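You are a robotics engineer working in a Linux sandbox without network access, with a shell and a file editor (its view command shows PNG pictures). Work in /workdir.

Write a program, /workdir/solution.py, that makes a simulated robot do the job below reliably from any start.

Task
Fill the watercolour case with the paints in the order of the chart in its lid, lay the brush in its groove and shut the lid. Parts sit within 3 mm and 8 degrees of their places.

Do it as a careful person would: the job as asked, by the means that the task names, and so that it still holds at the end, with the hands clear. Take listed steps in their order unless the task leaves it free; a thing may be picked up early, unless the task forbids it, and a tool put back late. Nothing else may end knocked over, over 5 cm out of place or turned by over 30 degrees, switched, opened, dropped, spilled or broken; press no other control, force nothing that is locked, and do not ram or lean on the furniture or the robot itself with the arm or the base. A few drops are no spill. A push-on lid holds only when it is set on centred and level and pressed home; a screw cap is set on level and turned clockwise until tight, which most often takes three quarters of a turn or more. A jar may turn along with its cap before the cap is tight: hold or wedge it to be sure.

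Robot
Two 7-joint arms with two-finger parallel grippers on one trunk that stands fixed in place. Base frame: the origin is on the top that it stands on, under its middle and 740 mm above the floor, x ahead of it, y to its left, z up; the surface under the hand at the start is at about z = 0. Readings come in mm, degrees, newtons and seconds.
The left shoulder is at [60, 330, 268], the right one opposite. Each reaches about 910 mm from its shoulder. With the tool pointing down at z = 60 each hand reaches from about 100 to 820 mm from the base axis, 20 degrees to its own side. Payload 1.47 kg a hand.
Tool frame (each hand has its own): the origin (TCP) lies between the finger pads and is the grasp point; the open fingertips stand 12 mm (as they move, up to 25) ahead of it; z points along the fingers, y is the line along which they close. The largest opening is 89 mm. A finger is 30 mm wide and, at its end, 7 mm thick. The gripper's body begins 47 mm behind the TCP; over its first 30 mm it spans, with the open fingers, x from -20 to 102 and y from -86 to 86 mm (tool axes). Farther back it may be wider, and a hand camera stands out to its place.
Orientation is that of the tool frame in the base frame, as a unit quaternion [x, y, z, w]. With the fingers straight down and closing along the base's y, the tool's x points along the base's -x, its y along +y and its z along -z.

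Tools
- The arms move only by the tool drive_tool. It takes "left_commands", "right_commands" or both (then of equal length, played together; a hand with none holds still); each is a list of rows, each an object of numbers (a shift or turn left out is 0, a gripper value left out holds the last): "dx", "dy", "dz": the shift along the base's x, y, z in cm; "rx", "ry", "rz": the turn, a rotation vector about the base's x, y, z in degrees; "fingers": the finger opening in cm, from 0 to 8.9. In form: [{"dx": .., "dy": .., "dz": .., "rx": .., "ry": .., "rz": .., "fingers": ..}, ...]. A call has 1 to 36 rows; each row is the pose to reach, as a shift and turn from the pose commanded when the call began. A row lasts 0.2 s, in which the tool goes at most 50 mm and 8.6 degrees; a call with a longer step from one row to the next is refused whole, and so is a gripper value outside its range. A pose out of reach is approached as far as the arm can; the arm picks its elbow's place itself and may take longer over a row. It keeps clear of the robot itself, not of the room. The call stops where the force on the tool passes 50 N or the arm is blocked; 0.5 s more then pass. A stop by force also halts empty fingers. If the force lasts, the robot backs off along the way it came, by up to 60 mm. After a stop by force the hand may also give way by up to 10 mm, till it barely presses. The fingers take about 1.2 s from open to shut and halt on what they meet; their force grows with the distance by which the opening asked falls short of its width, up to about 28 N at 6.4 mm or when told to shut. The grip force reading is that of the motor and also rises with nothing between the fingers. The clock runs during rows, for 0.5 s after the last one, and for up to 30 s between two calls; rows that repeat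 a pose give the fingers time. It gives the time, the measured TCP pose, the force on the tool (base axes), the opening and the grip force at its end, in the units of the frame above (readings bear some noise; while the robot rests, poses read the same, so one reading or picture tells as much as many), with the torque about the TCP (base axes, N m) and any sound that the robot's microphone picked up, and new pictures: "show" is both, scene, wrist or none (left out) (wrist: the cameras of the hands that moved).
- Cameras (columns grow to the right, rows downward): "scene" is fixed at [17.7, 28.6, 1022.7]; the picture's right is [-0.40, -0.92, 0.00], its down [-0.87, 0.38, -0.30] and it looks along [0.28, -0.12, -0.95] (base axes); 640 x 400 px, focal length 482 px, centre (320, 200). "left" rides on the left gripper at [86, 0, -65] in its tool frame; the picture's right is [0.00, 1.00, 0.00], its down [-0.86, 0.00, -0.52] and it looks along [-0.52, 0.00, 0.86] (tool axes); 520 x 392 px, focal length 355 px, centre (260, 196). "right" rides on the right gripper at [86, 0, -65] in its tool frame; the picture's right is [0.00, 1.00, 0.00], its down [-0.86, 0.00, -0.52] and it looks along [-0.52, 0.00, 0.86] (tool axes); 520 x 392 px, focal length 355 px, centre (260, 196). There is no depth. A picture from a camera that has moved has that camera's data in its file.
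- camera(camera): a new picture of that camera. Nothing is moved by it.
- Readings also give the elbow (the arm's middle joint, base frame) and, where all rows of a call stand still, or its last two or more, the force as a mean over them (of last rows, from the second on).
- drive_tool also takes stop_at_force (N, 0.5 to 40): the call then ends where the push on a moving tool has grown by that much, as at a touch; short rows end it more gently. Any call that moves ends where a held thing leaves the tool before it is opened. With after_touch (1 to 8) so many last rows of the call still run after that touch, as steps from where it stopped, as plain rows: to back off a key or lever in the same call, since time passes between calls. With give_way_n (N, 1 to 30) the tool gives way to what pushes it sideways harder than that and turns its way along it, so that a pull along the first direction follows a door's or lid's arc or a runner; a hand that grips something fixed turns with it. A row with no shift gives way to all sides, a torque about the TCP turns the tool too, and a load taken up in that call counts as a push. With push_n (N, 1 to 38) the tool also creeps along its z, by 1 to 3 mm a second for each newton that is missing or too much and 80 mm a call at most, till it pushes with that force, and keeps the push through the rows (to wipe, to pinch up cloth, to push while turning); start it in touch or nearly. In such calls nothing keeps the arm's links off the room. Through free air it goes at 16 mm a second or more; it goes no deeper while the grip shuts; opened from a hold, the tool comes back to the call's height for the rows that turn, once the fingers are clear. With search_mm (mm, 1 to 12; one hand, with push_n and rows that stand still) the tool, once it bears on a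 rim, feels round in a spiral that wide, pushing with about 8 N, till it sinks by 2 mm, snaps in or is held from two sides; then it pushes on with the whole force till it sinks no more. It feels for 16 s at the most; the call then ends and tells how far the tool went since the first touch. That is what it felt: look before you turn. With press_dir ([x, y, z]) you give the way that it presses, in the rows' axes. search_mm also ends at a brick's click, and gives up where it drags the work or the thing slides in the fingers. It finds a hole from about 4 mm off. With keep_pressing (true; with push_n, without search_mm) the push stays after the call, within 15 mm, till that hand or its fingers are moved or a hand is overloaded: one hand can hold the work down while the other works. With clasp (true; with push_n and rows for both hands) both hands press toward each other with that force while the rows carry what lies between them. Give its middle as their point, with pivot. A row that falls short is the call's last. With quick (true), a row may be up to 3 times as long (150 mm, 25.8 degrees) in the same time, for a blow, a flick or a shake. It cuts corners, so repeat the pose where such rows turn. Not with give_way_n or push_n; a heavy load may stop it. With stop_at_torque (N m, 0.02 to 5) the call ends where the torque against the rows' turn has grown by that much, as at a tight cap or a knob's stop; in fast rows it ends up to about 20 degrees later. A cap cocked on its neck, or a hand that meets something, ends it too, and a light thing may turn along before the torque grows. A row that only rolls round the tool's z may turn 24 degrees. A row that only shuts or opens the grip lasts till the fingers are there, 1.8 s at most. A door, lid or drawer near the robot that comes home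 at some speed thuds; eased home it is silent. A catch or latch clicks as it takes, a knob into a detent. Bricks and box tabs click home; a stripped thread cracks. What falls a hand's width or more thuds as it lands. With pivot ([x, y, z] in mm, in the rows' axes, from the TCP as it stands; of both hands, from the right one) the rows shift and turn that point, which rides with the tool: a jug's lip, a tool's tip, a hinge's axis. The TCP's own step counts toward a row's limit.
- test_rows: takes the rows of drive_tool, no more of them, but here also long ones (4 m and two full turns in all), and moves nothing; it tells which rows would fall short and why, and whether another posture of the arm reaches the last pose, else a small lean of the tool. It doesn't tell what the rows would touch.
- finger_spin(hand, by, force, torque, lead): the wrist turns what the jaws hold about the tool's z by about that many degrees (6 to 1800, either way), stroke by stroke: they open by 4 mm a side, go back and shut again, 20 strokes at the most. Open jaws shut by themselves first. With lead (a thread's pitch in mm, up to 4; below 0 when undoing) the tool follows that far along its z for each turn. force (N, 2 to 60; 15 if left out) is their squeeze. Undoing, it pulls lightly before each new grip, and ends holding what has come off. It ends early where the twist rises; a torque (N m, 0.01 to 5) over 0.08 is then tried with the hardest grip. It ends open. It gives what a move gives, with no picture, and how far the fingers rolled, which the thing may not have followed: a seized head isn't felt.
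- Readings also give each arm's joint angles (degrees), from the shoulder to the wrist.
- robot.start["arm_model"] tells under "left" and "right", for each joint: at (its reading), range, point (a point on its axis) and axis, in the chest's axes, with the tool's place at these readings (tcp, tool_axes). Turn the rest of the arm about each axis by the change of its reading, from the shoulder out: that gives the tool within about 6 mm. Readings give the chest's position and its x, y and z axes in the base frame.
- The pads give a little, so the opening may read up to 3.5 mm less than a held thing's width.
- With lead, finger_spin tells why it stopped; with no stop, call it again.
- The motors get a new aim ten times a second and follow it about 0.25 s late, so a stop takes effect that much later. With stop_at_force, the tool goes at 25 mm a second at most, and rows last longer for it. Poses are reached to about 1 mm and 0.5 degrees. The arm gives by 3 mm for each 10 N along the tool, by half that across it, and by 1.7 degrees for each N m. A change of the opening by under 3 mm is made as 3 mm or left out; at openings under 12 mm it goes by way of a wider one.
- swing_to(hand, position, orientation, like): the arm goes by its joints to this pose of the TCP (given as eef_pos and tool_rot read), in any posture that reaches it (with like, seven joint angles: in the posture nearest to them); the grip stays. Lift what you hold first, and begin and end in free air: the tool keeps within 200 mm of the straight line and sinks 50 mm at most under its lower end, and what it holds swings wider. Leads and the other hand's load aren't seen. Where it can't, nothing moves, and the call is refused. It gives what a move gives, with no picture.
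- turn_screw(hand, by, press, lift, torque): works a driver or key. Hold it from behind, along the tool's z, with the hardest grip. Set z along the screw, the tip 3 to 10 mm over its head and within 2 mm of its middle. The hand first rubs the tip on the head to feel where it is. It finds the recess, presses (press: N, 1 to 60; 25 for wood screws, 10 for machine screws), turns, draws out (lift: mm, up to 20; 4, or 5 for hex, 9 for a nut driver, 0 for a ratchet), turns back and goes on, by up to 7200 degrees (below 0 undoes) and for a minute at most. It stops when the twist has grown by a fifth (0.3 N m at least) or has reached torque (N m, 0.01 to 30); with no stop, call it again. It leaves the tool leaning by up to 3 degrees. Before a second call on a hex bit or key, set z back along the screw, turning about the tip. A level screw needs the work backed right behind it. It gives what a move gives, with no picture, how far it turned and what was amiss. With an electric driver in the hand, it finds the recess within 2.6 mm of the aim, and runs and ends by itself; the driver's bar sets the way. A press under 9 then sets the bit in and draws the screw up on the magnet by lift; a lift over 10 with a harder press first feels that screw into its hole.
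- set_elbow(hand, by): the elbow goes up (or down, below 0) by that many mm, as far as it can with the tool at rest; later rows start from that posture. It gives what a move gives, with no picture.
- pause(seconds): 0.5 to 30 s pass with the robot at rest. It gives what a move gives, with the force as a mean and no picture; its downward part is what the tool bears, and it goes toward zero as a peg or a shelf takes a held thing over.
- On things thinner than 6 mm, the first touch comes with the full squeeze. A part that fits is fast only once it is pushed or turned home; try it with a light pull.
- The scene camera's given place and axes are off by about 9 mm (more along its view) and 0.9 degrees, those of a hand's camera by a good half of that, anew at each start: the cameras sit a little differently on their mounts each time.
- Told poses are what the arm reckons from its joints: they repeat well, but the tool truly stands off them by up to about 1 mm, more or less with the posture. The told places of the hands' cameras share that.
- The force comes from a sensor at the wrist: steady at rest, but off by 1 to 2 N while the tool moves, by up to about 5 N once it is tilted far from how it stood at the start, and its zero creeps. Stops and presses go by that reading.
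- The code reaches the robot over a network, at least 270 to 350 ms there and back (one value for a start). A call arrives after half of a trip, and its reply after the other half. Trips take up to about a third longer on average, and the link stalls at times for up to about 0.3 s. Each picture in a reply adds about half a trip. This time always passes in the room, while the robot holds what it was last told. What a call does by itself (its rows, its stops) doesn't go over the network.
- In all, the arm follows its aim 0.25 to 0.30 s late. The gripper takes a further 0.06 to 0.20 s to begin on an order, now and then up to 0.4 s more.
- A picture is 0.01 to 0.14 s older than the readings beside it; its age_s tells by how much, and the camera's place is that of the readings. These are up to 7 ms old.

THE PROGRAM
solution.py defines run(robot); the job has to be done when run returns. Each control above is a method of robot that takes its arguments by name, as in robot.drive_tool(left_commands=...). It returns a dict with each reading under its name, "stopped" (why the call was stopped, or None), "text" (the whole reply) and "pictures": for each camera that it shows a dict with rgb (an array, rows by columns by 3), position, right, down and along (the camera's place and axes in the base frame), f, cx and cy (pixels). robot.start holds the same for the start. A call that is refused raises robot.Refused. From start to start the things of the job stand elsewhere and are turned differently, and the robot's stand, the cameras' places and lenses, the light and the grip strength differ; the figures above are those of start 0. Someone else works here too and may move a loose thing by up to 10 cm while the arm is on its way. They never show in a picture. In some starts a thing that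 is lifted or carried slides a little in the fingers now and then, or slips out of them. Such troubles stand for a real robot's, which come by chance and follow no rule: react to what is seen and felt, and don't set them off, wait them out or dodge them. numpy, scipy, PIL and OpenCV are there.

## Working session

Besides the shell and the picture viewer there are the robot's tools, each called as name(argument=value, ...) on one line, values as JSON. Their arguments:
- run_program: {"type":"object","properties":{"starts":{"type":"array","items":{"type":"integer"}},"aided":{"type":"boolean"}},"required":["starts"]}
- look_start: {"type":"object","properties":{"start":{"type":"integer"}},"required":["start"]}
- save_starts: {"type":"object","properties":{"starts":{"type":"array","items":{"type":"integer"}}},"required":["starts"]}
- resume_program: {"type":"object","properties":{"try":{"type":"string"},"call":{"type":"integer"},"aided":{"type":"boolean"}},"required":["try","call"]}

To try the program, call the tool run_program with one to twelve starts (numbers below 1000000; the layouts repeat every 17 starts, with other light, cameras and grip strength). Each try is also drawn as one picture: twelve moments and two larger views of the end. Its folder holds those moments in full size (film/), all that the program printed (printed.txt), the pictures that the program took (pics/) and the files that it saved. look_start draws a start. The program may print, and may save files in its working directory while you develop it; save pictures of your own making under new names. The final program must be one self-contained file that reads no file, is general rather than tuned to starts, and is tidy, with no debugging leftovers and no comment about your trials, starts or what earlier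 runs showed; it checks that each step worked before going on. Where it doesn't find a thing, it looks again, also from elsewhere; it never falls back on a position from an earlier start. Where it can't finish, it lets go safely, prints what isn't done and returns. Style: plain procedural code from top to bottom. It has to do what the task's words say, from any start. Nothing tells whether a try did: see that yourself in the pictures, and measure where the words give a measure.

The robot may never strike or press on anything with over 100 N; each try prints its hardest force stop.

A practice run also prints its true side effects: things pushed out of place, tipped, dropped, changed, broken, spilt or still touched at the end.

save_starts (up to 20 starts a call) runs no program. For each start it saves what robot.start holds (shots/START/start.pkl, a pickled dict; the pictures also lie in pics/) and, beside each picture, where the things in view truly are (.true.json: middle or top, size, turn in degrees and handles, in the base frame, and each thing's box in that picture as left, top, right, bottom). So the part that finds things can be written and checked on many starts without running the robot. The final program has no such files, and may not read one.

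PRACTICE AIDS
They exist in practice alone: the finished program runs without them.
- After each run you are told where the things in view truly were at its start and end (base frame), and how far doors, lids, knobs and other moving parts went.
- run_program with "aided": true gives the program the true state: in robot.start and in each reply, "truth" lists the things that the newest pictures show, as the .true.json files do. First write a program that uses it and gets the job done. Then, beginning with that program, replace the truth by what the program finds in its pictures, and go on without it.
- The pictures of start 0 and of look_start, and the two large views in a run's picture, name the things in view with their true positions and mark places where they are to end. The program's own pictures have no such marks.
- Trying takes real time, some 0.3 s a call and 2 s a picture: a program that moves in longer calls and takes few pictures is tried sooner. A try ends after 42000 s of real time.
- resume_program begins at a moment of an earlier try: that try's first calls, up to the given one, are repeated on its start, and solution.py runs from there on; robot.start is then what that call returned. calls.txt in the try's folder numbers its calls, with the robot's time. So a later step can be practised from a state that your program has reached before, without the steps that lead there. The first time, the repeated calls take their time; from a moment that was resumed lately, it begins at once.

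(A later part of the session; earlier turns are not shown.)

```bash
cd /workdir; cat job.py
```

```text
# ---------------------------------------------------------------- the arms

def wrap(angle):
    return (angle + 180) % 360 - 180


def pointing_down(point, angle, lean=0.0):
    """A tool pose with the camera toward that heading; leaning lifts the camera, so it looks more steeply down."""
    return np.array(point, float), turn(Z * angle) @ turn(-Y * lean) @ POINT_DOWN


def flipped(pose):
    return pose[0], pose[1] @ turn(Z * 180)


def bearing(hand, point):
    """The heading from the shoulder to a point."""
    return heading(point - STATE["chest"] - STATE[hand]["arm"]["point"][0])


def twist_of(hand, pose):
    """How far the wrist is turned at that pose; it cannot pass through a half turn."""
    return wrap(heading(pose[1][:, 1]) + 90 - bearing(hand, pose[0]))


def arm_at(hand, joints):
    """The tool's pose at these joint angles, and each joint's point and axis."""
    arm, frame, links = STATE[hand]["arm"], (STATE["chest"], np.eye(3)), []
    for point, axis, angle in zip(arm["point"], arm["axis"], joints - arm["at"]):
        links.append((to_base(frame, point), frame[1] @ axis))
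        spin = turn(axis * angle)
        frame = compose(frame, (point - spin @ point, spin))
    return compose(frame, (arm["tcp"], arm["tool_axes"].T)), links


def posture_for(hand, pose, fold=MOST_FOLD):
    """The joint angles that reach a pose with the elbow upright, folded no more than fold, or None."""
    arm = STATE[hand]["arm"]
    signs = arm["axis"][:, 2]
    joints = np.array([bearing(hand, pose[0]) * signs[0], 0, 0, 115, 0, 65, twist_of(hand, pose) * signs[6]])
    for _ in range(25):
        tool, links = arm_at(hand, joints)
        error = np.r_[(pose[0] - tool[0]) / 5, turn_of(pose[1] @ tool[1].T)]
        if np.abs(error).max() < 0.05:
            room = np.minimum(joints - arm["range"][:, 0], arm["range"][:, 1] - joints)
            return joints if np.delete(room, 3).min() > 20 and 35 < joints[3] < fold else None
        moves = np.array([np.r_[np.radians(np.cross(axis, tool[0] - point)) / 5, axis] for point, axis in links])
        step = np.linalg.lstsq(np.delete(moves, 2, 0).T, error, rcond=1e-3)[0]
        joints = joints + np.insert(step / max(1, np.abs(step).max() / 25), 2, 0)
    return None


def hand_points(opening):
    """Points on the outside of the fingers, their links, the gripper's body and the camera, in the tool frame."""
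    half, tip = opening / 2, tip_reach(opening)
    blocks = [((-15, 0, 15), (-half - 8, 0, half + 8), (tip + 10, tip)),
              ((-15, 15), (-half - 15, half + 15), (tip - 15, tip - 35)),
              ((-12, 12), (-55 - 0.7 * half, 55 + 0.7 * half), (tip - 62, tip - 76)),
              ((-22, 10, 40), (-52, -26, 0, 26, 52), (-47, -75)),
              ((-40, 0, 40), (-50, 0, 50), (-105, -140, -200)),
              ((55, 70, 86, 102), (-17, 0, 17), (-47, -65, -85))]
    if opening < 15:
        blocks.append((range(-90, 91, 15), (0,), (BRUSH_GRIP,)))
    return np.array([(x, y, z) for xs, ys, zs in blocks for x in xs for y in ys for z in zs], float)


def within_reach(hand, pose, fold=MOST_FOLD + 10):
    """Whether the arm gets to a pose, with the hand short of the leaflet and the walls that close in on the work."""
    x, y, z = (to_base(pose, hand_points(60)) - STATE["middle"] * [1, 1, 0]).T
    return (x + np.abs(y) < 590).all() and (x < 195 + 0.6 * z).all() and posture_for(hand, pose, fold) is not None


def clears_lid(poses, opening, margin=6.0):
    lid, low, high = lid_box(STATE["case"], margin)
    points = to_local(lid, np.concatenate([to_base(pose, hand_points(opening)) for pose in poses]))
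    return not ((points > low) & (points < high)).all(1).any()


# ---------------------------------------------------------------- moving

def steps_through(hand, start, poses, stride):
    """Poses from start through the given ones, close enough together to be rows."""
    steps = []
    for goal in poses:
        a, b = (bearing(hand, pose[0]) + twist_of(hand, pose) for pose in (start, goal))
        lean = turn(-Z * a) @ start[1]
        tilt = turn_of(turn(-Z * b) @ goal[1] @ lean.T)
        count = max(1, np.linalg.norm(goal[0] - start[0]) / stride, (abs(b - a) + np.linalg.norm(tilt)) / 7.5)
        for f in np.linspace(0, 1, int(np.ceil(count)) + 1)[1:]:
            steps.append((start[0] + f * (goal[0] - start[0]), turn(Z * (a + f * (b - a))) @ turn(f * tilt) @ lean))
        start = goal
    return steps


def row_for(start, pose, opening=None):
    shift, spin = (pose[0] - start[0]) / 10, turn_of(pose[1] @ start[1].T)
    row = dict(zip(("dx", "dy", "dz", "rx", "ry", "rz"), map(float, np.r_[shift, spin])))
    return row if opening is None else dict(row, fingers=float(opening) / 10)


def tool_now(hand):
    return tool_pose(STATE["reply"], hand)


def opening_now(hand):
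    return STATE["reply"][hand + "_width"]


def holds(hand):
    """Whether the fingers are shut on a thing as wide as the one that they took."""
    width = STATE[hand]["load"]
    return bool(width) and -4 < opening_now(hand) - width < 2 and STATE["reply"][hand + "_grip_force"] > 8


def drive(hand, steps, openings, show=False, **options):
    """Play the steps as rows. True if the hand got to the last one."""
    todo = list(zip(steps, openings))
    while todo:
        start, count = STATE[hand]["aim"], 1
        while count < min(36, len(todo)) and gap_between(start, todo[count][0])[1] < 150:
            count += 1
        part, todo = todo[:count], todo[count:]
        if show and not todo:
            options["show"] = "wrist"
        rows = [row_for(start, pose, opening) for pose, opening in part]
        STATE["reply"] = reply = STATE["robot"].drive_tool(**{hand + "_commands": rows}, **options)
        goal, now = part[-1][0], tool_now(hand)
        distance, angle = gap_between(goal, now)
        if reply["stopped"] or distance > 4 or angle > 2.5 or "push_n" in options:
            STATE[hand]["aim"] = now
            return False
        free = np.linalg.norm(reply[hand + "_force"]) < 2
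        STATE[hand]["aim"] = nudge(goal, 0.3 * free * np.r_[now[0] - goal[0], turn_of(now[1] @ goal[1].T)])
    return True


def move(hand, *poses, opening=None, stride=30.0, show=False, **options):
    steps = steps_through(hand, STATE[hand]["aim"], poses, stride)
    steps += steps[-1:] * show
    return drive(hand, steps, [opening] * len(steps), show, **options)


def feel_to(hand, pose, force, stride=4.0, opening=None):
    """Go slowly toward a pose and stop at a touch. Gives the distance that is left."""
    move(hand, pose, opening=opening, stride=stride, stop_at_force=force)
    return gap_between(tool_now(hand), pose)[0]


def lift(hand, by, show=False):
    move(hand, raised(STATE[hand]["aim"], by), show=show)


def grip_shut(hand, width):
    """Shut the fingers on a thing of that width. True if they hold it."""
    drive(hand, [STATE[hand]["aim"]], [max(width - 8, 0)])
    STATE[hand]["load"] = width
    return holds(hand)


def grip_open(hand, opening):
    drive(hand, [STATE[hand]["aim"]], [opening])
    STATE[hand]["load"] = None


def hand_view(hand):
    """The picture that came with the last move, or else a new one."""
    reply = STATE["reply"]
    if hand not in (reply.get("pictures") or {}):
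        reply = dict(reply, pictures=STATE["robot"].camera(camera=hand)["pictures"])
    return view_of(reply, hand)


def route(hand, goal, height, opening):
    """Waypoints to a pose: up, across at that height at least, and down; round or over the lid if it is in the way."""
    start, case = STATE[hand]["aim"], STATE["case"]
    height = max(height, min(start[0][2], goal[0][2]))

    def in_front(pose):
        x, y, z = to_local(case, pose[0])
        return to_base(case, (x, min(y, -5), z)), pose[1]

    for z, detour in ((height, False), (height, True), (max(height, 175), False)):
        a, b = at_height(start, max(z, start[0][2])), at_height(goal, max(z, goal[0][2]))
        way = [a, in_front(a), in_front(b), b] if detour else [a, b]
        if clears_lid(steps_through(hand, a, way[1:], 10.0), max(opening, opening_now(hand))):
            break
    way = [start] + way + [goal]
    return [b for a, b in zip(way, way[1:]) if b is goal or sum(gap_between(a, b)) > 1]


def swing_arm(hand, pose):
    """Take the arm by its joints to a pose, with the elbow upright. True if it went."""
    joints = posture_for(hand, pose)
    if joints is None:
        return False
    try:
        STATE["reply"] = STATE["robot"].swing_to(hand=hand, position=pose[0].tolist(), like=joints.tolist(),
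                                                 orientation=Rotation.from_matrix(pose[1]).as_quat().tolist())
    except STATE["robot"].Refused as refusal:
        log("swing refused", refusal)
        return False
    STATE[hand]["aim"] = pose if gap_between(pose, tool_now(hand))[0] < 2 else tool_now(hand)
    return not STATE["reply"]["stopped"]


def follow(hand, poses, opening=None, show=False):
    """Go through the poses piece by piece, righting the elbow, which drifts aside as the wrist turns."""
    steps = steps_through(hand, STATE[hand]["aim"], poses, 30.0)
    while steps:
        start, held = STATE[hand]["aim"], holds(hand)
        askew = not -8 < STATE["reply"][hand + "_joint angles"][2] < 25
        if askew and start[0][2] > 78 and clears_lid([start], opening_now(hand), 12):
            swing_arm(hand, start)
        count = 1
        while count < len(steps) and abs(twist_of(hand, steps[count]) - twist_of(hand, start)) < 40:
            count += 1
        part, steps = steps[:count], steps[count:]
        last = show and not steps
        if not drive(hand, part + part[-1:] * last, [opening] * (count + last), last):
            if STATE["reply"]["stopped"] and holds(hand) == held:
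                move(hand, start)
            return False
    return True


def travel(hand, goal, height, opening=None, show=False):
    """Go to a pose through free air, with the other hand out of the way. True if the hand got there."""
    if not within_reach(hand, goal):
        return False
    if not STATE[OTHER[hand]]["parked"]:
        park(OTHER[hand])
    STATE[hand]["parked"] = False
    return follow(hand, route(hand, goal, height, opening or 0), opening, show)


def park(hand):
    """Take a hand to its own side, out of the other's way."""
    spot = STATE["middle"] * [1, 1, 0] + [60, 320 * SIDE[hand], 185]
    follow(hand, route(hand, pointing_down(spot, bearing(hand, spot) - 60), 140, 0))
    STATE[hand]["parked"] = True


def viewpoint(hand, point, angle, distance, lean):
    """The tool pose that has a point in the picture's middle, as near to that heading as the wrist allows."""
    way = bearing(hand, point)
    axes = pointing_down(point, way + np.clip(wrap(angle - way), -140, 140), lean)[1]
    return point - distance * (axes @ MOUNT[1])[:, 2] - axes @ MOUNT[0], axes


def look_at(hand, point, angle=180.0, distance=290.0, lean=12.0):
    """A view with that point in its middle, or None if the hand cannot get there."""
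    goal = viewpoint(hand, point, angle, distance, lean)
    return hand_view(hand) if travel(hand, goal, 150, None if holds(hand) else 89, show=True) else None


def lengthwise(hand):
    """The heading along the case that the hand's wrist takes with ease."""
    angle = heading(STATE["case"][1][:, 0])
    return angle if abs(wrap(angle - bearing(hand, STATE["case"][0]))) < 145 else angle + 180


def hands_for(point):
    return HANDS if point[1] > STATE["case"][0][1] else HANDS[::-1]


def tool_for(pose, grip):
    """Where the tool must be for a thing that it holds at grip to be at pose."""
    axes = pose[1] @ grip[1].T
    return pose[0] - axes @ grip[0], axes


def grip_on(hand, pose, axis):
    """A thing's pose in the hand, once the fingers have centred it and squared that axis to them."""
    origin, axes = relative(tool_now(hand), pose)
    across = axes[:, axis] * np.sign(axes[1, axis])
    return origin * [1, 0, 1], Rotation.align_vectors([Y], [across])[0].as_matrix() @ axes


def give_up(reason):
    raise RuntimeError(reason)


# ---------------------------------------------------------------- finding things

def search_case(hand):
    """Look for the case with the scene camera, then from above with a hand. Sets its rough pose."""
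    score, pose = spot_case(view_of(STATE["robot"].camera(camera="scene"), "scene"))
    log("scene case", score, pose[0])
    spots = [pose[0]] if score > 0.4 else []
    spots += [np.array([x, y, TRAY_TOP]) for x in (300, 220) for y in (0, 150 * SIDE[hand], -150 * SIDE[hand])]
    for spot in spots:
        STATE["case"] = spot, turn(Z * -90)
        if "chart" not in STATE:
            STATE["middle"] = spot
        view = look_at(hand, spot, distance=360)
        score, pose = spot_case(view) if view else (0, None)
        log("hand case", score, pose and pose[0])
        if score > 0.55:
            STATE["case"] = fit_pose([view], case_edges, pose, [9, 9, 1e-3, 1e-3, 1e-3, 3], (5, 3))[0]
            return
    give_up("the case was not found")


def study_case(hand):
    """View the case from several sides to calibrate the hand's camera. Gives the chart's colours."""
    for least_share in (0.82, 0.72, 0.62):
        case, along = STATE["case"], lengthwise(hand)
        facing = heading(-case[1][:, 1])
        looks = (((0, 45, 45), facing, 265, 3), ((0, -40, 0), facing, 250, 20),
                 ((0, -10, 0), along, 300, 0), ((0, -20, 0), along, 230, 0))
        views = [view for point, *way in looks for view in [look_at(hand, to_base(case, point), *way)] if view]
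        score, pose = spot_case(views[0]) if len(views) > 2 else (0, None)
        if score > 0.5 and apart(pose, case) < 30:
            pose = calibrate(hand, views, pose)
            shares = [fit_pose([view], case_edges, pose, [0.5, 0.5, 0.5, 0.1, 0.1, 0.2], (2,))[1] for view in views]
            log("calibrated", hand, pose[0], heading(pose[1][:, 0]), STATE[hand]["mount"][0], shares)
            note_white(views[0], pose)
            readings = [[read_swatch(view, pose, k) for view in views] for k in range(len(WELLS))]
            log("swatches in sight", [[int(c is not None) for c in colours] for colours in readings])
            readings = [[colour for colour in colours if colour is not None] for colours in readings]
            if min(shares) > least_share and all(readings):
                STATE["case"], STATE["middle"] = pose, pose[0]
                return [colours[0] for colours in readings]
        search_case(hand)
    give_up("the case could not be measured")


def track_case(view):
    """The case's pose in this view if it is about where it was, else None."""
    fits = [fit_pose([view], case_edges, STATE["case"], [5, 5, 1, 0.15, 0.15, 3], reaches)
            for reaches in ((4, 3, 2), (14, 8, 4, 3, 2))]
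    pose, share, count = max(fits, key=lambda fit: fit[1])
    log("case fit", pose[0] - STATE["case"][0], share, count)
    if share < 0.6 or count < 20:
< truncated lines 337-514 >
...in slides for swing in swings]
        for guess in sorted(guesses, key=lambda pose: -likeness(view, pose, swatch))[:4]:
            pose, share, count = fit_pose([view], paint_edges(swatch, "held"), guess, [3, 1, 3, 0.2, 8, 0.3],
                                          (5, 3, 2), tool[1], halo=0.05)
            g = relative(tool, pose)
            log("grip", g[0], turn_of(g[1] @ POINT_DOWN), share, count)
            if share > 0.85 and count > 45 and likeness(view, pose, swatch) > 0.05:
                return relative(tool, pose)
    return None


def set_down(hand, lean):
    """Put what the hand holds on a bare place, with the hand leaning that far, and away from the walls."""
    near = STATE["case"][0] + [0, 240 * SIDE[hand], 0]
    view, way_back = look_at(hand, near, distance=240), []
    if view and holds(hand):
        angles = np.array([70, 45, 95]) * SIDE[hand] if lean > 15 else (-90, 90)
        for spot, angle in [(spot * [1, 1, 0] + Z * 3, angle) for spot in bare_spots(view, near) for angle in angles]:
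            half, full = (moved(pointing_down(spot, angle, part * lean), -Z * PAINT_GRIP) for part in (0.5, 1))
            if within_reach(hand, half, MOST_FOLD - 6) and clears_lid([full], 44, 15):
                log("SET DOWN", spot, angle, lean)
                if not travel(hand, raised(half, 50), 130):
                    continue
                way_back = [raised(half, 60), pointing_down(spot + Z * 100, angle)]
                move(hand, raised(full, 35), stop_at_force=10)
                feel_to(hand, full, 3)
                break
    if holds(hand) and tool_now(hand)[0][2] > 60:
        feel_to(hand, at_height(STATE[hand]["aim"], 20), 3, stride=5)
    grip_open(hand, opening_now(hand) + 14)
    back = moved(STATE[hand]["aim"], -Z * 25)
    move(hand, back, raised(back, 25), *way_back)


def off_seat(view, case, k):
    """The pose, relative to its seat, in which a view shows the paint for swatch k; None if it is not about there."""
    seat, edges_of = compose(case, PAINT_SEATS[k]), paint_edges(STATE["chart"][k], "seated")
    pose, share, _ = fit_pose([view], edges_of, seat, [3, 3, 0.3, 0.5, 0.5, 4], (5, 3, 2))
    log("off seat", k, relative(seat, pose)[0], turn_of(relative(seat, pose)[1]), share)
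    return relative(seat, pose) if share > 0.7 else None


def paint_sits(looks, k):
    """Whether the looks show the paint for swatch k down in its well."""
    gaps = []
    for view, case in looks:
        off = off_seat(view, case, k)
        if not off or np.linalg.norm(off[0]) > 2 or np.linalg.norm(turn_of(off[1])) > 5:
            return False
        gaps.append(colour_gap(colour_of(view, compose(compose(case, PAINT_SEATS[k]), off)), STATE["chart"][k]))
    log("sits", k, gaps)
    return min(gaps) < MATCH


def lower_into_well(hand, target, search):
    """Lower the held paint till it bears. True if it went to the bottom of the well."""
    move(hand, raised(target, 9))
    feel_to(hand, raised(target, -2.5), 5, stride=1.5)
    log("INSERT", to_local((target[0], STATE["case"][1]), tool_now(hand)[0]), STATE["reply"][hand + "_force"])
    if search and holds(hand) and 2 < tool_now(hand)[0][2] - target[0][2] < 8:
        drive(hand, [STATE[hand]["aim"]] * 2, [None] * 2, push_n=4, search_mm=2, press_dir=[0, 0, -1])
        log("SEARCH", to_local((target[0], STATE["case"][1]), tool_now(hand)[0]), STATE["reply"][hand + "_force"])
    return tool_now(hand)[0][2] < target[0][2] + 2


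def place_paint(hand, k, grip):
    """Set the held paint into well k. True if it is seen to sit there; else it is put down, or it has fallen."""
    swatch = STATE["chart"][k]
    if grip[1][0, 0] < 0:
        grip = flipped(grip)
    if not within_reach(hand, tool_for(compose(STATE["case"], PAINT_SEATS[k]), grip)):
        grip = flipped(grip)
    for attempt in range(7):
        if not fits_well(grip):
            break
        over = raised(tool_for(compose(STATE["case"], PAINT_SEATS[k]), grip), 19)
        if not travel(hand, over, 82, show=True) or not holds(hand):
            break
        view = hand_view(hand)
        measured, case = measure_grip(view, swatch, grip), track_case(view)
        if not measured:
            break
        grip = measured
        if not case:
            view_case(hand)
            continue
        target = tool_for(compose(case, PAINT_SEATS[k]), grip)
        if apart(target, over) < 8 and fits_well(grip) and lower_into_well(hand, target, attempt >= 2):
            grip_open(hand, 38)
            lift(hand, 45, show=True)
            view = hand_view(hand)
            STATE["filled"].add(k)
            if paint_sits([(view, track_case(view) or case)], k) or paint_sits(look_over_tray(hand), k):
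                return True
            STATE["filled"].discard(k)
            return False
    if holds(hand):
        set_down(hand, np.clip(swing_of(grip), -20, 50))
    return False


def fill_well(k):
    pose, STATE["misses"] = STATE["places"].pop(k, None), []
    near = compose(STATE["case"], PAINT_SEATS[k])[0]
    for _ in range(14):
        pose = pose or hunt(lambda view: paint_in(view, k), near, "paint %d" % (k + 1), aslant=True)
        hand, result = pick_paint(k, pose)
        if not hand:
            near, pose = pose[0], result
        elif place_paint(hand, k, result):
            return
        else:
            near, pose, STATE["misses"] = to_base(tool_now(hand), Z * 45), None, []
    give_up("paint %d could not be set in" % (k + 1))


# ---------------------------------------------------------------- the brush into its groove

def brush_grasp(pose, end, slide, roll):
    """The tool pose for the brush with the camera over that end, the hand slid along it and rolled about it."""
    hold = to_base(pose, X * (BRUSH_HOLD_X[end] + slide))
    tool = pointing_down(hold, heading(pose[1][:, 0]) + 180 * (end == "butt"))
    return moved((tool[0], tool[1] @ turn(X * roll)), -Z * BRUSH_GRIP)


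def pick_brush(pose):
    """Take the brush by its handle. Gives the hand and the grip; or None and its pose, if that is known.

    Where a finger has met something, the next try is at another place on the handle and with less of an opening.
    """
    seat, misses = compose(STATE["case"], BRUSH_SEAT), len(STATE["misses"])
    slide, opening = (0, 0, -25, 20, -40)[misses % 5], 18 if misses else 26
    for hand, style in [(hand, (end, slide, roll)) for hand in hands_for(pose[0]) for end in ("tip", "butt")
                        for roll in (0, 7, -7, 14, -14, 22, -22)]:
        grasp = brush_grasp(pose, *style)
        if (within_reach(hand, grasp, MOST_FOLD - 2) and within_reach(hand, brush_grasp(seat, *style[:2], 0))
                and travel(hand, moved(grasp, (15, 30 * np.sign(grasp[1][0, 1]), -110)), 130, 70, show=True)):
            break
    else:
        return None, None
    views = [hand_view(hand)]
    seen = spot_brush(views[0], STATE["case"]) or pose
    if apart(seen, pose) > 15 or gap_between(brush_grasp(seen, *style), grasp)[1] > 15:
        return None, seen
    move(hand, moved(brush_grasp(seen, *style), (10, 0, -45)), opening=60, show=True)
    views.append(hand_view(hand))
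    pose, share, _ = fit_pose(views, brush_edges, seen, [5, 5, 10, 1e-3, 4, 3], (14, 8, 4, 2), seen[1], halo=1.0)
    log("brush fit", style, pose[0], heading(pose[1][:, 0]), pose[1][2, 0] * 57.3, share)
    if share < 0.55:
        return None, None
    grasp = brush_grasp(pose, *style)
    move(hand, moved(grasp, -Z * 16), opening=opening)
    left = feel_to(hand, grasp, 5)
    log("brush left", left)
    if left < 6 and grip_shut(hand, 2 * BRUSH_RADIUS):
        return hand, grip_on(hand, pose, 1)
    STATE["misses"].append((pose, 1))
    grip_open(hand, opening)
    lift(hand, 45)
    return None, pose


def measure_brush(view, grip):
    """Where the held brush sits between the fingers. A slight swing is passed over: the groove levels it."""
    tool, best = view["tool"], (0.35, grip)
    for swing in (0, 10, -10, 18, -18, 28, -28):
        guess = compose(tool, compose((Z * BRUSH_GRIP, turn(Y * swing)), (grip[0] - Z * BRUSH_GRIP, grip[1])))
        spread = [6, 0.5, 1.0, 1e-3, 3, 0.3] if swing else [6, 0.5, 2.0, 1e-3, 0.5, 0.3]
        pose, share, count = fit_pose([view], brush_edges, guess, spread, (20, 12, 6, 3, 2), tool[1], halo=1.0)
        fitted = relative(tool, pose)
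        log("brush grip", fitted[0], turn_of(fitted[1] @ grip[1].T), share, count)
        if not swing or gap_between(fitted, grip)[1] > 8:
            best = max(best, (share - 0.12 * bool(swing), fitted), key=lambda fit: fit[0])
    return best[1]


def brush_sits(looks):
    """Whether the looks show the brush down in its groove."""
    for view, case in looks:
        seat = compose(case, BRUSH_SEAT)
        pose, share, _ = fit_pose([view], brush_edges, seat, [5, 3, 0.3, 1e-3, 0.3, 2], (8, 4, 2), seat[1], halo=1.0)
        x, y, _ = to_local(seat, pose[0])
        log("brush sits", relative(seat, pose)[0], turn_of(relative(seat, pose)[1]), share)
        if share < 0.5 or abs(x) > 2.9 or abs(y) > 1.7 or gap_between(seat, pose)[1] > 2:
            return False
    return True


def place_brush(hand, grip):
    """Lay the held brush into its groove. True if it was let go there."""
    for _ in range(4):
        over = raised(tool_for(compose(STATE["case"], BRUSH_SEAT), grip), 22)
        if not travel(hand, over, 135, show=True) or not holds(hand):
            break
        view = hand_view(hand)
        grip, case = measure_brush(view, grip), track_case(view)
        if not case:
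            view_case(hand)
            continue
        slides = [off[0][0] for k in STATE["filled"] for off in [off_seat(view, case, k)] if off]
        target = tool_for(compose(moved(case, X * np.median(slides or 0)), BRUSH_SEAT), grip)
        if apart(target, over) < 6 and gap_between(target, over)[1] < 4:
            move(hand, raised(target, 10))
            log("brush in", feel_to(hand, target, 3, stride=1.5))
            lift(hand, 0.7)
            grip_open(hand, 19)
            lift(hand, 45)
            STATE["brush_laid"] = True
            return True
    if holds(hand):
        set_down(hand, 0)
    return False


def lay_brush(pose):
    near, STATE["misses"] = STATE["case"][0], []
    for _ in range(12):
        pose = pose or hunt(lambda view: spot_brush(view, STATE["case"]), near, "the brush")
        hand, result = pick_brush(pose)
        if not hand:
            near, pose = pose[0], result
        elif place_brush(hand, result):
            return
        else:
            near, pose, STATE["misses"] = tool_now(hand)[0], None, []
    give_up("the brush could not be laid in")


def check_tray(hand):
    """Look at the filled tray from two sides, and set right whatever does not sit in its place."""
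    for _ in range(3):
        looks = look_over_tray(hand)
        amiss = [k for k in range(len(WELLS)) if not paint_sits(looks, k)]
        STATE["brush_laid"] = brush_sits(looks)
        if not amiss and STATE["brush_laid"]:
            return
        STATE["filled"] -= set(amiss)
        for k in amiss:
            fill_well(k)
        if not STATE["brush_laid"]:
            lay_brush(None)
    give_up("not everything sits in its place")


# ---------------------------------------------------------------- the lid

def astride_lid(case, angle):
    """The tool pose and opening with one finger under the lid's free edge and the other loosely behind it."""
    lean = np.clip(90 - angle, -15, 35)
    slant = np.radians(abs(90 - angle - lean))
    opening = LID_THICKNESS / np.cos(slant) + 12 * np.tan(slant) + 9
    axes = case[1] @ turn(X * lean) @ POINT_DOWN
    edge = to_base(lid_pose(case, angle), (0, -LID_LENGTH - 1, 0))
    slack, depth = np.interp(angle, [40, 90], [0.5, 4]), np.interp(angle, [10, 60], [10, 14])
    return (edge - axes @ [0, opening / 2 - slack, tip_reach(opening) - depth], axes), opening


def ease_lid_down(hand):
    """Draw the lid forward, lower it on a finger till that meets the tray, then slip the finger out."""
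    arc, openings = zip(*[astride_lid(STATE["case"], angle) for angle in np.linspace(LID_OPEN, 9, 36)])
    ways = [way for way in (arc, [flipped(pose) for pose in arc]) if all(within_reach(hand, p) for p in way[::7])]
    if not ways or not travel(hand, moved(ways[0][0], -Z * 35), 170, opening=openings[0] + 10):
        return
    if feel_to(hand, ways[0][0], 4, opening=openings[0] + 6) < 4:
        outward = ways[0][-1][1].T @ arc[-1][1][:, 1]
        log("arc", drive(hand, ways[0], openings, stop_at_force=20), STATE["reply"][hand + "_force"])
        log("ease", feel_to(hand, raised(STATE[hand]["aim"], -6), 2.5, stride=0.7), STATE["reply"][hand + "_force"])
        move(hand, moved(STATE[hand]["aim"], 13 * outward), stride=0.5)
    back = moved(STATE[hand]["aim"], -Z * 40)
    move(hand, back, raised(back, 25))


def press_lid(hand):
    """Press on the lid's top. True if it stands at the height of a shut lid."""
    top = pointing_down(to_base(STATE["case"], (0, -28, LID_TOP + tip_reach(20))), lengthwise(hand))
    if not travel(hand, raised(top, 30), 100, opening=20):
        return False
    feel_to(hand, raised(top, -5), 8, stride=2.5)
    height = tool_now(hand)[0][2] - top[0][2]
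    log("lid top", height, STATE["reply"][hand + "_force"])
    lift(hand, 60, show=True)
    return abs(height) < 2.5


# ---------------------------------------------------------------- the job

def left_to_do():
    things = ["paint %d" % (k + 1) for k in range(len(WELLS)) if k not in STATE["filled"]]
    return ", ".join(things + ["the brush"] * (not STATE["brush_laid"]) + ["the lid"])


def run(robot):
    STATE.clear()
    STATE.update(robot=robot, reply=robot.start, chest=np.array(robot.start["chest position"], float),
                 filled=set(), brush_laid=False)
    for hand in HANDS:
        arm = {name: np.array(value, float) for name, value in robot.start["arm_model"][hand].items()}
        STATE[hand] = {"arm": arm, "mount": MOUNT, "white": np.ones(3, np.float32), "aim": tool_now(hand),
                       "parked": True, "load": None}
    try:
        search_case("left")
        STATE["chart"] = np.mean([study_case(hand) for hand in HANDS], 0)
        log("chart", STATE["chart"].T)
        brush = survey()
        for k in range(len(WELLS)):
            fill_well(k)
        lay_brush(brush)
        far_hand = "left" if STATE["case"][0][1] < 0 else "right"  # the nearer arm cannot fold up enough
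        check_tray(far_hand)
        for hand in (far_hand, far_hand, OTHER[far_hand]):
            ease_lid_down(hand)
            if press_lid(hand):
                break
            view_case(hand)
        else:
            give_up("the lid would not shut")
    except (RuntimeError, robot.Refused) as trouble:
        print("Stopped: %s. Not done: %s." % (trouble, left_to_do()))
    for hand in HANDS:
        if holds(hand):
            set_down(hand, 0)
        park(hand)
```

```bash
cd /workdir; cat vision.py | head -420
```

```text
"""Fill the watercolour case in the order of its chart, lay the brush in its groove and shut the lid.

Lengths are in mm and angles in degrees. A pose is (origin, rotation matrix) in the base frame.
Case frame: origin in the middle of the tray's face, x along the row of wells, y toward the hinge.
Paint frame: origin in its middle, x across, y along, z out of the cake.
Brush frame: origin in its middle, x toward the tip.
"""
import cv2
import numpy as np
from scipy.ndimage import gaussian_filter1d, map_coordinates
from scipy.optimize import least_squares, linear_sum_assignment
from scipy.spatial.transform import Rotation

X, Y, Z = np.eye(3)
HANDS = ("left", "right")
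OTHER, SIDE = dict(zip(HANDS, HANDS[::-1])), dict(zip(HANDS, (1, -1)))
POINT_DOWN = np.diag([1.0, -1.0, -1.0])  # from a thing's frame to the tool that holds it from above

MOUNT = np.array([86.0, 0.0, -65.0]), np.array([[0, -0.8555, -0.5178], [1, 0, 0], [0, -0.5178, 0.8555]])

BOARD_TOP = 9.0
TRAY_TOP = 25.0
TRAY = np.array([210.4, 98.3])
WELL = np.array([21.4, 33.4])
WELL_DEPTH = 5.7
WELLS = np.array([[26.0 * (k - 3), 11.0, 0.0] for k in range(7)])
GROOVE = np.array([154.5, 13.6])
GROOVE_AT = np.array([0.0, -31.0, 0.0])
HINGE = np.array([0.0, 51.0, 0.0])
LID_LENGTH, LID_THICKNESS, LID_TOP, LID_OPEN = 100.0, 24.0, 17.0, 112.0
PAINT, PAN = np.array([20.0, 32.0, 15.0]), np.array([20.0, 32.0, 13.9])
CAKE = np.array([17.6, 29.6])
LABEL = np.array([27.95, 9.0])
RIM_Z, CAKE_Z = 6.4, 7.2
BRUSH_LENGTH, BRUSH_RADIUS = 150.0, 5.9
FERRULE_X, HAIR_X, HAIR_RADIUS = 30.0, 54.3, 3.8
TEAL, GOLD, BRISTLE = np.array([0.1, 0.45, 0.45]), np.array([0.8, 0.6, 0.2]), np.array([0.35, 0.18, 0.08])

PAINT_GRIP, BRUSH_GRIP = 24.0, 21.5  # how far the TCP stands above the middle of what it holds
BRUSH_HOLD_X = {"tip": -14.0, "butt": 0.0}  # where it is held, by the end that the camera is over
PAINT_SEATS = [(well + Z * (PAINT[2] / 2 - WELL_DEPTH), np.eye(3)) for well in WELLS]
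BRUSH_SEAT = GROOVE_AT + Z * 0.4, np.eye(3)
SURE, MATCH = 2.0, 3.0  # the colour_gap below which a paint surely is a swatch's, and below which it can be
MOST_FOLD = 179.0  # the elbow's stop; by swinging the elbow aside the arm reaches a little nearer still

STATE = {}


# ---------------------------------------------------------------- geometry

def turn(vector):
    return Rotation.from_rotvec(vector, degrees=True).as_matrix()


def turn_of(matrix):
    return Rotation.from_matrix(matrix).as_rotvec(degrees=True)


def unit(v):
    return v / np.maximum(np.linalg.norm(v, axis=-1, keepdims=True), 1e-9)


def heading(axis):
    return np.degrees(np.arctan2(axis[1], axis[0]))


def to_base(pose, points):
    return np.asarray(points, float) @ pose[1].T + pose[0]


def to_local(pose, points):
    return (np.asarray(points, float) - pose[0]) @ pose[1]


def nudge(pose, step, axes=np.eye(3)):
    """The pose shifted by step[:3] and turned about its origin by step[3:], both in the given axes."""
    return pose[0] + axes @ step[:3], turn(axes @ step[3:6]) @ pose[1]


def compose(a, b):
    return to_base(a, b[0]), a[1] @ b[1]


def relative(a, b):
    """Pose b in the frame of pose a."""
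    return to_local(a, b[0]), a[1].T @ b[1]


def moved(pose, shift):
    """The pose shifted along its own axes."""
    return to_base(pose, shift), pose[1]


def raised(pose, by):
    return pose[0] + Z * by, pose[1]


def at_height(pose, z):
    return raised(pose, z - pose[0][2])


def gap_between(a, b):
    return np.linalg.norm(a[0] - b[0]), np.linalg.norm(turn_of(a[1] @ b[1].T))


def apart(a, b):
    """The level distance between two poses."""
    return np.linalg.norm((a[0] - b[0])[:2])


def tip_reach(opening):
    """How far the fingertips stand ahead of the TCP."""
    return np.interp(opening, [0, 20, 32, 44, 60, 75, 89], [25, 25.3, 24.9, 23.8, 21.2, 17.2, 12])


# ---------------------------------------------------------------- pictures

def tool_pose(reply, hand):
    return np.array(reply[hand + "_eef_pos"], float), Rotation.from_quat(reply[hand + "_tool_rot"]).as_matrix()


def lens_axes(picture):
    return Rotation.from_matrix(np.array([picture[k] for k in ("right", "down", "along")]).T).as_matrix()


def view_of(reply, camera):
    picture = reply["pictures"][camera]
    view = {"camera": camera, "rgb": np.asarray(picture["rgb"], np.float32)[..., :3], "f": picture["f"],
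            "centre": np.array([picture["cx"], picture["cy"]]) - 0.5}
    view["grey"] = view["rgb"].mean(2)
    if camera in HANDS:
        axes = lens_axes(picture) @ MOUNT[1].T
        view["tool"] = np.array(reply[camera + "_eef_pos"], float), axes
        view["opening"] = reply[camera + "_width"]
    else:
        view["eye"] = np.array(picture["position"], float), lens_axes(picture)
    return view


def eye_of(view, mount=None):
    if "eye" in view:
        return view["eye"]
    mount = mount or STATE[view["camera"]]["mount"]
    return to_base(view["tool"], mount[0]), view["tool"][1] @ mount[1]


def project(view, points, mount=None):
    q = to_local(eye_of(view, mount), points)
    return view["f"] * q[..., :2] / np.maximum(q[..., 2:], 1e-3) + view["centre"]


def on_level(view, pixels, z):
    """The points at height z that the pixels show."""
    origin, axes = eye_of(view)
    flat = (np.asarray(pixels, float) - view["centre"]) / view["f"]
    rays = flat @ axes[:, :2].T + axes[:, 2]
    return origin + rays * (z - origin[2]) / np.minimum(rays[..., 2:], -1e-3)


def sample(image, pixels):
    if image.ndim == 3:
        return np.stack([sample(image[..., c], pixels) for c in range(3)], -1)
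    return map_coordinates(image, [pixels[..., 1], pixels[..., 0]], order=1, mode="nearest")


def behind_box(view, points, pose, low, high):
    """Which points a box hides from the camera."""
    start = to_local(pose, eye_of(view)[0])
    way = to_local(pose, points) - start
    way = np.where(np.abs(way) < 1e-9, 1e-9, way)
    a, b = (np.asarray(low) - start) / way, (np.asarray(high) - start) / way
    enter, leave = np.minimum(a, b).max(-1), np.maximum(a, b).min(-1)
    return (enter < leave) & (enter < 1) & (leave > 0)


def in_sight(view, points, boxes=(), margin=2.0):
    """Which points lie in the picture, hidden neither by the fingers nor by the boxes."""
    pixels = project(view, points)
    seen = (pixels > 3).all(-1) & (pixels < np.array(view["rgb"].shape[1::-1]) - 4).all(-1)
    boxes = list(boxes)
    if "tool" in view:
        inner, tip = view["opening"] / 2 - margin, tip_reach(view["opening"]) + margin
        for side in (1, -1):
            for thick, end in ((9, tip), (16, tip - 9), (45, tip - 45)):
                near, far = sorted((side * inner, side * (inner + thick + 2 * margin)))
                boxes.append((view["tool"], (-16 - margin, near, -60), (16 + margin, far, end)))
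    for box in boxes:
        seen &= ~behind_box(view, points, *box)
    return seen


# ---------------------------------------------------------------- fitting outlines to edges

def outline(centre, a, b, size, spacing=2.5, corner=1.5):
    """Points on a rectangle spanned by a and b, with their tangents and outward normals."""
    rows = []
    for across, along, width, length in ((a, b, size[0], size[1]), (b, a, size[1], size[0])):
        steps = np.linspace(corner - length / 2, length / 2 - corner, max(3, int(length / spacing)))
        rows += [(centre + s * across * width / 2 + t * along, along, s * across) for s in (1, -1) for t in steps]
    return np.array(rows)


def find_edges(view, image, pose, marks, reach):
    """Along each mark's normal, the place within reach (pixels) where the image rises most."""
    points = to_base(pose, marks[:, 0])
    pixels = project(view, points)
    tangent = unit(project(view, points + 0.1 * marks[:, 1] @ pose[1].T) - pixels)
    normal = tangent[:, ::-1] * [1, -1]
    outward = project(view, points + 0.1 * marks[:, 2] @ pose[1].T) - pixels
    normal *= np.sign((normal * outward).sum(1))[:, None]
    steps = np.arange(-reach - 2, reach + 2.01, 0.5)
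    line = pixels[:, None] + steps[:, None] * normal[:, None]
    profile = np.mean([sample(image, line + t * tangent[:, None]) for t in (-2, -1, 0, 1, 2)], axis=0)
    slope = 2 * gaussian_filter1d(profile, 1.4, axis=1, order=1, mode="nearest")
    k = (slope * np.exp(-0.3 * (steps / reach) ** 2))[:, 4:-4].argmax(1) + 4
    before, peak, after = (slope[np.arange(len(k)), k + d] for d in (-1, 0, 1))
    offset = steps[k] + np.clip(0.25 * (before - after) / np.minimum(before - 2 * peak + after, -1e-6), -0.5, 0.5)
    found = (peak > 0.8 + 0.025 * sample(view["grey"], pixels)) & (peak >= 0.95 * np.maximum(before, after))
    return {"view": view, "points": marks[found, 0], "pixels": (pixels + offset[:, None] * normal)[found],
            "normals": normal[found], "sought": len(marks)}


def misfit(edges, pose, mount=None):
    return ((project(edges["view"], to_base(pose, edges["points"]), mount) - edges["pixels"]) * edges["normals"]).sum(1)


def robust_solve(residuals, spread, softness, start=None):
    """Minimise the residuals, heeding outliers little; spread is how far each unknown may be expected from zero."""
    spread = np.asarray(spread, float)
    x = np.zeros(len(spread)) if start is None else start.copy()
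    for _ in range(6):
        r = residuals(x)
        jacobian = np.stack([(residuals(x + 1e-3 * e) - r) / 1e-3 for e in np.eye(len(x))], 1)
        weighted = jacobian.T / (1 + (r / softness) ** 2) / (2 * softness) ** 2
        step = np.linalg.solve(weighted @ jacobian + np.diag(spread ** -2.0), -weighted @ r - x / spread ** 2)
        x += step
        if np.abs(step).max() < 0.01:
            break
    return x


def fit_pose(views, edges_of, guess, spread, reaches, axes=np.eye(3), halo=0.3):
    """Fit a thing's pose to its edges in the views; also gives the share and the number of marks that fit.

    spread is how far off the guess may be, along and about the axes; halo is how far (pixels) blur may swell it.
    """
    pose, solved = guess, np.zeros(7)
    for reach in reaches:
        found = [e for view in views for e in edges_of(view, pose, reach)]
        if sum(len(e["points"]) for e in found) < 8:
            return guess, 0.0, 0

        def residuals(x):
            return np.concatenate([misfit(e, nudge(guess, x, axes)) + x[6] for e in found])

        solved = robust_solve(residuals, np.r_[spread, halo], max(0.3, reach / 5), solved)
        pose = nudge(guess, solved, axes)
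    good = int((np.abs(residuals(solved)) < 0.9).sum())
    return pose, good / sum(e["sought"] for e in found), good


def plan_of(view, z, cell):
    """A grid over the table at height z, the picture laid out on it, and which cells the camera sees."""
    plan = np.stack(np.broadcast_arrays(np.arange(20, 640, cell)[None], np.arange(-700, 700, cell)[:, None], z), -1)
    image = cv2.remap(view["rgb"], project(view, plan).astype(np.float32), None, cv2.INTER_LINEAR)
    return plan, image, cv2.erode(in_sight(view, plan).astype(np.uint8), np.ones((5, 5)))


def cover(points, centre, size, cell):
    """How much of the cell at each point a rectangle covers."""
    return np.clip((np.asarray(size) / 2 - np.abs(points - np.asarray(centre)[:2])).min(-1) / cell + 0.5, 0, 1)


def best_match(plan, feature, pattern_of, radius, headings):
    """The score and pose of the best match of a turned pattern in a plan."""
    cell = plan[0, 1, 0] - plan[0, 0, 0]
    half = int(radius / cell)
    span = np.arange(-half, half + 1) * cell
    patch = np.stack(np.broadcast_arrays(span[None], span[:, None], 0.0), -1)
    feature = np.pad(feature.astype(np.float32), half)
    best = -1.0, None
    for angle in headings:
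        pattern, mask = (a.astype(np.float32) for a in pattern_of((patch @ turn(Z * angle))[..., :2], cell))
        energy = np.maximum(cv2.matchTemplate(feature ** 2, mask, cv2.TM_CCORR), 0) + 0.02 * mask.sum()
        score = cv2.matchTemplate(feature, pattern, cv2.TM_CCORR) / np.sqrt(energy * (pattern ** 2).sum())
        _, top, _, (col, row) = cv2.minMaxLoc(score)
        if top > best[0]:
            best = top, (plan[row, col].copy(), turn(Z * angle))
    return best


def bare_spots(view, near):
    """Places near a point with nothing on or round them, the best first."""
    smooth = cv2.medianBlur(view["rgb"].astype(np.uint8), 5)
    plan, image, seen = plan_of(dict(view, rgb=smooth), BOARD_TOP, 2.0)
    bare = seen * (np.abs(contrast(image.max(2))) < 0.4) * ~behind_box(view, plan, *lid_box(STATE["case"], 20))
    room = 2 * cv2.distanceTransform(bare.astype(np.uint8), cv2.DIST_L2, 3)
    distance = np.linalg.norm((plan - near)[..., :2], axis=2)
    score = np.minimum(room, 38) - 0.08 * distance
    return plan[::7, ::7].reshape(-1, 3)[np.argsort(-score[::7, ::7], axis=None)[:20]]


# ---------------------------------------------------------------- the case

HOLLOW_MARKS = np.concatenate([outline(w, X, Y, WELL) for w in WELLS] + [outline(GROOVE_AT, X, Y, GROOVE, 4)])
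BORDER_MARKS = outline(np.zeros(3), X, Y, TRAY, 5, 3) * [[1], [1], [-1]]


def case_edges(view, pose, reach):
    """The edges of the wells, the groove and the tray; not where the tray's side shows, as it is white too."""
    inward = ((to_local(pose, eye_of(view)[0]) - BORDER_MARKS[:, 0]) * BORDER_MARKS[:, 2]).sum(1)
    marks = np.concatenate([HOLLOW_MARKS, BORDER_MARKS[inward > -5]])
    boxes = [(pose, WELLS[k] - [11.5, 17.5, 1], WELLS[k] + [11.5, 17.5, 11]) for k in STATE.get("filled", ())]
    if STATE.get("brush_laid"):
        boxes.append((pose, GROOVE_AT - [78, 7.5, 1], GROOVE_AT + [78, 7.5, 8]))
    if view.get("opening", 99) < 20:
        boxes.append((view["tool"], (-80, -8, 10), (95, 8, 32)))
    elif view.get("opening", 99) < 36:
        boxes.append((view["tool"], (-14, -17, 10), (14, 17, 36)))
    seen = in_sight(view, to_base(pose, marks[:, 0]), boxes)
    return [find_edges(view, view["grey"], pose, marks[seen], reach)]


def contrast(image):
    logs = np.log(image.astype(np.float32) + 8)
    return np.tanh(4 * (cv2.GaussianBlur(logs, (0, 0), 0.7) - cv2.GaussianBlur(logs, (0, 0), 3)))


def tray_pattern(points, cell):
    hollows = sum(cover(points, w, WELL, cell) for w in WELLS) + cover(points, GROOVE_AT, GROOVE, cell)
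    mask = cover(points, (0, 0), TRAY + 10, cell)
    return contrast(40 + 160 * cover(points, (0, 0), TRAY, cell) - 90 * hollows) * mask, mask


def spot_case(view):
    """The score and rough pose of what looks most like the open case."""
    plan, image, seen = plan_of(view, TRAY_TOP, 2.0)
    return best_match(plan, contrast(image.min(2)) * seen, tray_pattern, 124, np.arange(-180, 1, 3))


def calibrate(hand, views, pose):
    """Find the camera's true mount, and the case, from views of the case with the hand turned differently."""
    STATE[hand]["mount"], solved = MOUNT, np.zeros(13)
    starts = [moved(pose, (x, y, 0)) for x in (0, -11, 11, -22, 22) for y in (0, -12, 12)]
    seen_at = [max((fit_pose([view], case_edges, start, [9, 9, 9, 1, 1, 3], (10, 6, 3, 2)) for start in starts),
                   key=lambda fit: fit[1])[0] for view in views]
    for reach, softness in ((2, 5.0), (3, 0.7), (2, 0.5)):
        found = [e for view, place in zip(views, seen_at) for e in case_edges(view, place, reach)]

        def residuals(x):
            return np.concatenate([misfit(e, nudge(pose, x[6:]), nudge(MOUNT, x)) + x[12] for e in found])

        solved = robust_solve(residuals, [5, 5, 5, 1, 1, 1, 20, 20, 1e-3, 1e-3, 1e-3, 5, 0.3], softness, solved)
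        STATE[hand]["mount"], seen_at = nudge(MOUNT, solved), [nudge(pose, solved[6:])] * len(views)
    return seen_at[0]


def note_white(view, case):
    """Take the camera's colour cast from the tray."""
    points = to_base(case, [(x, y, 0) for x in range(-98, 99, 7) for y in (-44, -15, 38)])
    colours = sample(view["rgb"], project(view, points[in_sight(view, points)]))
    usable = colours[colours.max(1) <= max(240, np.percentile(colours.max(1), 20))]
    STATE[view["camera"]]["white"] = np.median(usable / usable.mean(1, keepdims=True), 0).astype(np.float32)


def balanced(view):
    return view["rgb"] / STATE[view["camera"]]["white"]


def over_tray(case, point):
    return (np.abs(to_local(case, point)[:2]) < TRAY / 2 + 5).all()


def lid_pose(case, angle):
    """The lid's frame: origin on the hinge, -y toward its free edge, z out of its top."""
    return to_base(case, HINGE), case[1] @ turn(-X * angle)


def lid_box(case, margin=0.0):
    return (lid_pose(case, LID_OPEN), np.array([-106, -LID_LENGTH - 1, 0]) - margin,
            np.array([106, 0, LID_THICKNESS]) + margin)


def read_swatch(view, case, k):
    """The colour of the swatch above well k, relative to the paper beside it; None if it is not wholly in sight."""
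    points = [[(WELLS[k, 0] + x, -up, 15.5) for x in np.arange(-17, 17.1, 0.5)] for up in range(56, 73, 2)]
    points = to_base(lid_pose(case, LID_OPEN), points)
    if not in_sight(view, points).all():
        return None
    rows = sample(balanced(view), project(view, points))
    paper = np.stack([rows[:, :18].min(2).max(1), rows[:, -18:].min(2).max(1)])
    white = np.where(paper.min(0) > 0.75 * paper.max(0), paper.mean(0), paper.max(0))
    return np.median((rows[:, 24:-24] / white[:, None, None]).reshape(-1, 3), 0)


# ---------------------------------------------------------------- the paints

# A paint's coloured faces: middle, the axes that span them, normal, size.
FACES = [(Z * CAKE_Z, X, Y, Z, CAKE)] + [(s * PAINT[0] / 2, Y, Z, s, LABEL) for s in (X, -X)]
# How a paint can rest: upright, on a side, on an end, upside down.
RESTS = [np.eye(3), turn(Y * 90), turn(X * 90), turn(Y * 180)]


def tint_of(colour):
    """Weights that give zero on white, grey and black and most on this colour."""
    return unit(colour - colour.mean()).astype(np.float32)


def faces_shown(view, pose):
    eye = to_local(pose, eye_of(view)[0])
    return [face for face in FACES if unit(eye - face[0]) @ face[3] > 0.3]


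def paint_edges(colour, where="loose"):
    """An edge finder for a paint: the outlines of cake and labels; "held", the sharp ones; "seated", the cake's."""
    def edges_of(view, pose, reach):
        eye, parts = to_local(pose, eye_of(view)[0]), [np.zeros((0, 3, 3))]
        for middle, a, b, normal, size in faces_shown(view, pose):
            marks = outline(middle, a, b, size, 1.3, 1.5)
            if size is CAKE:
```

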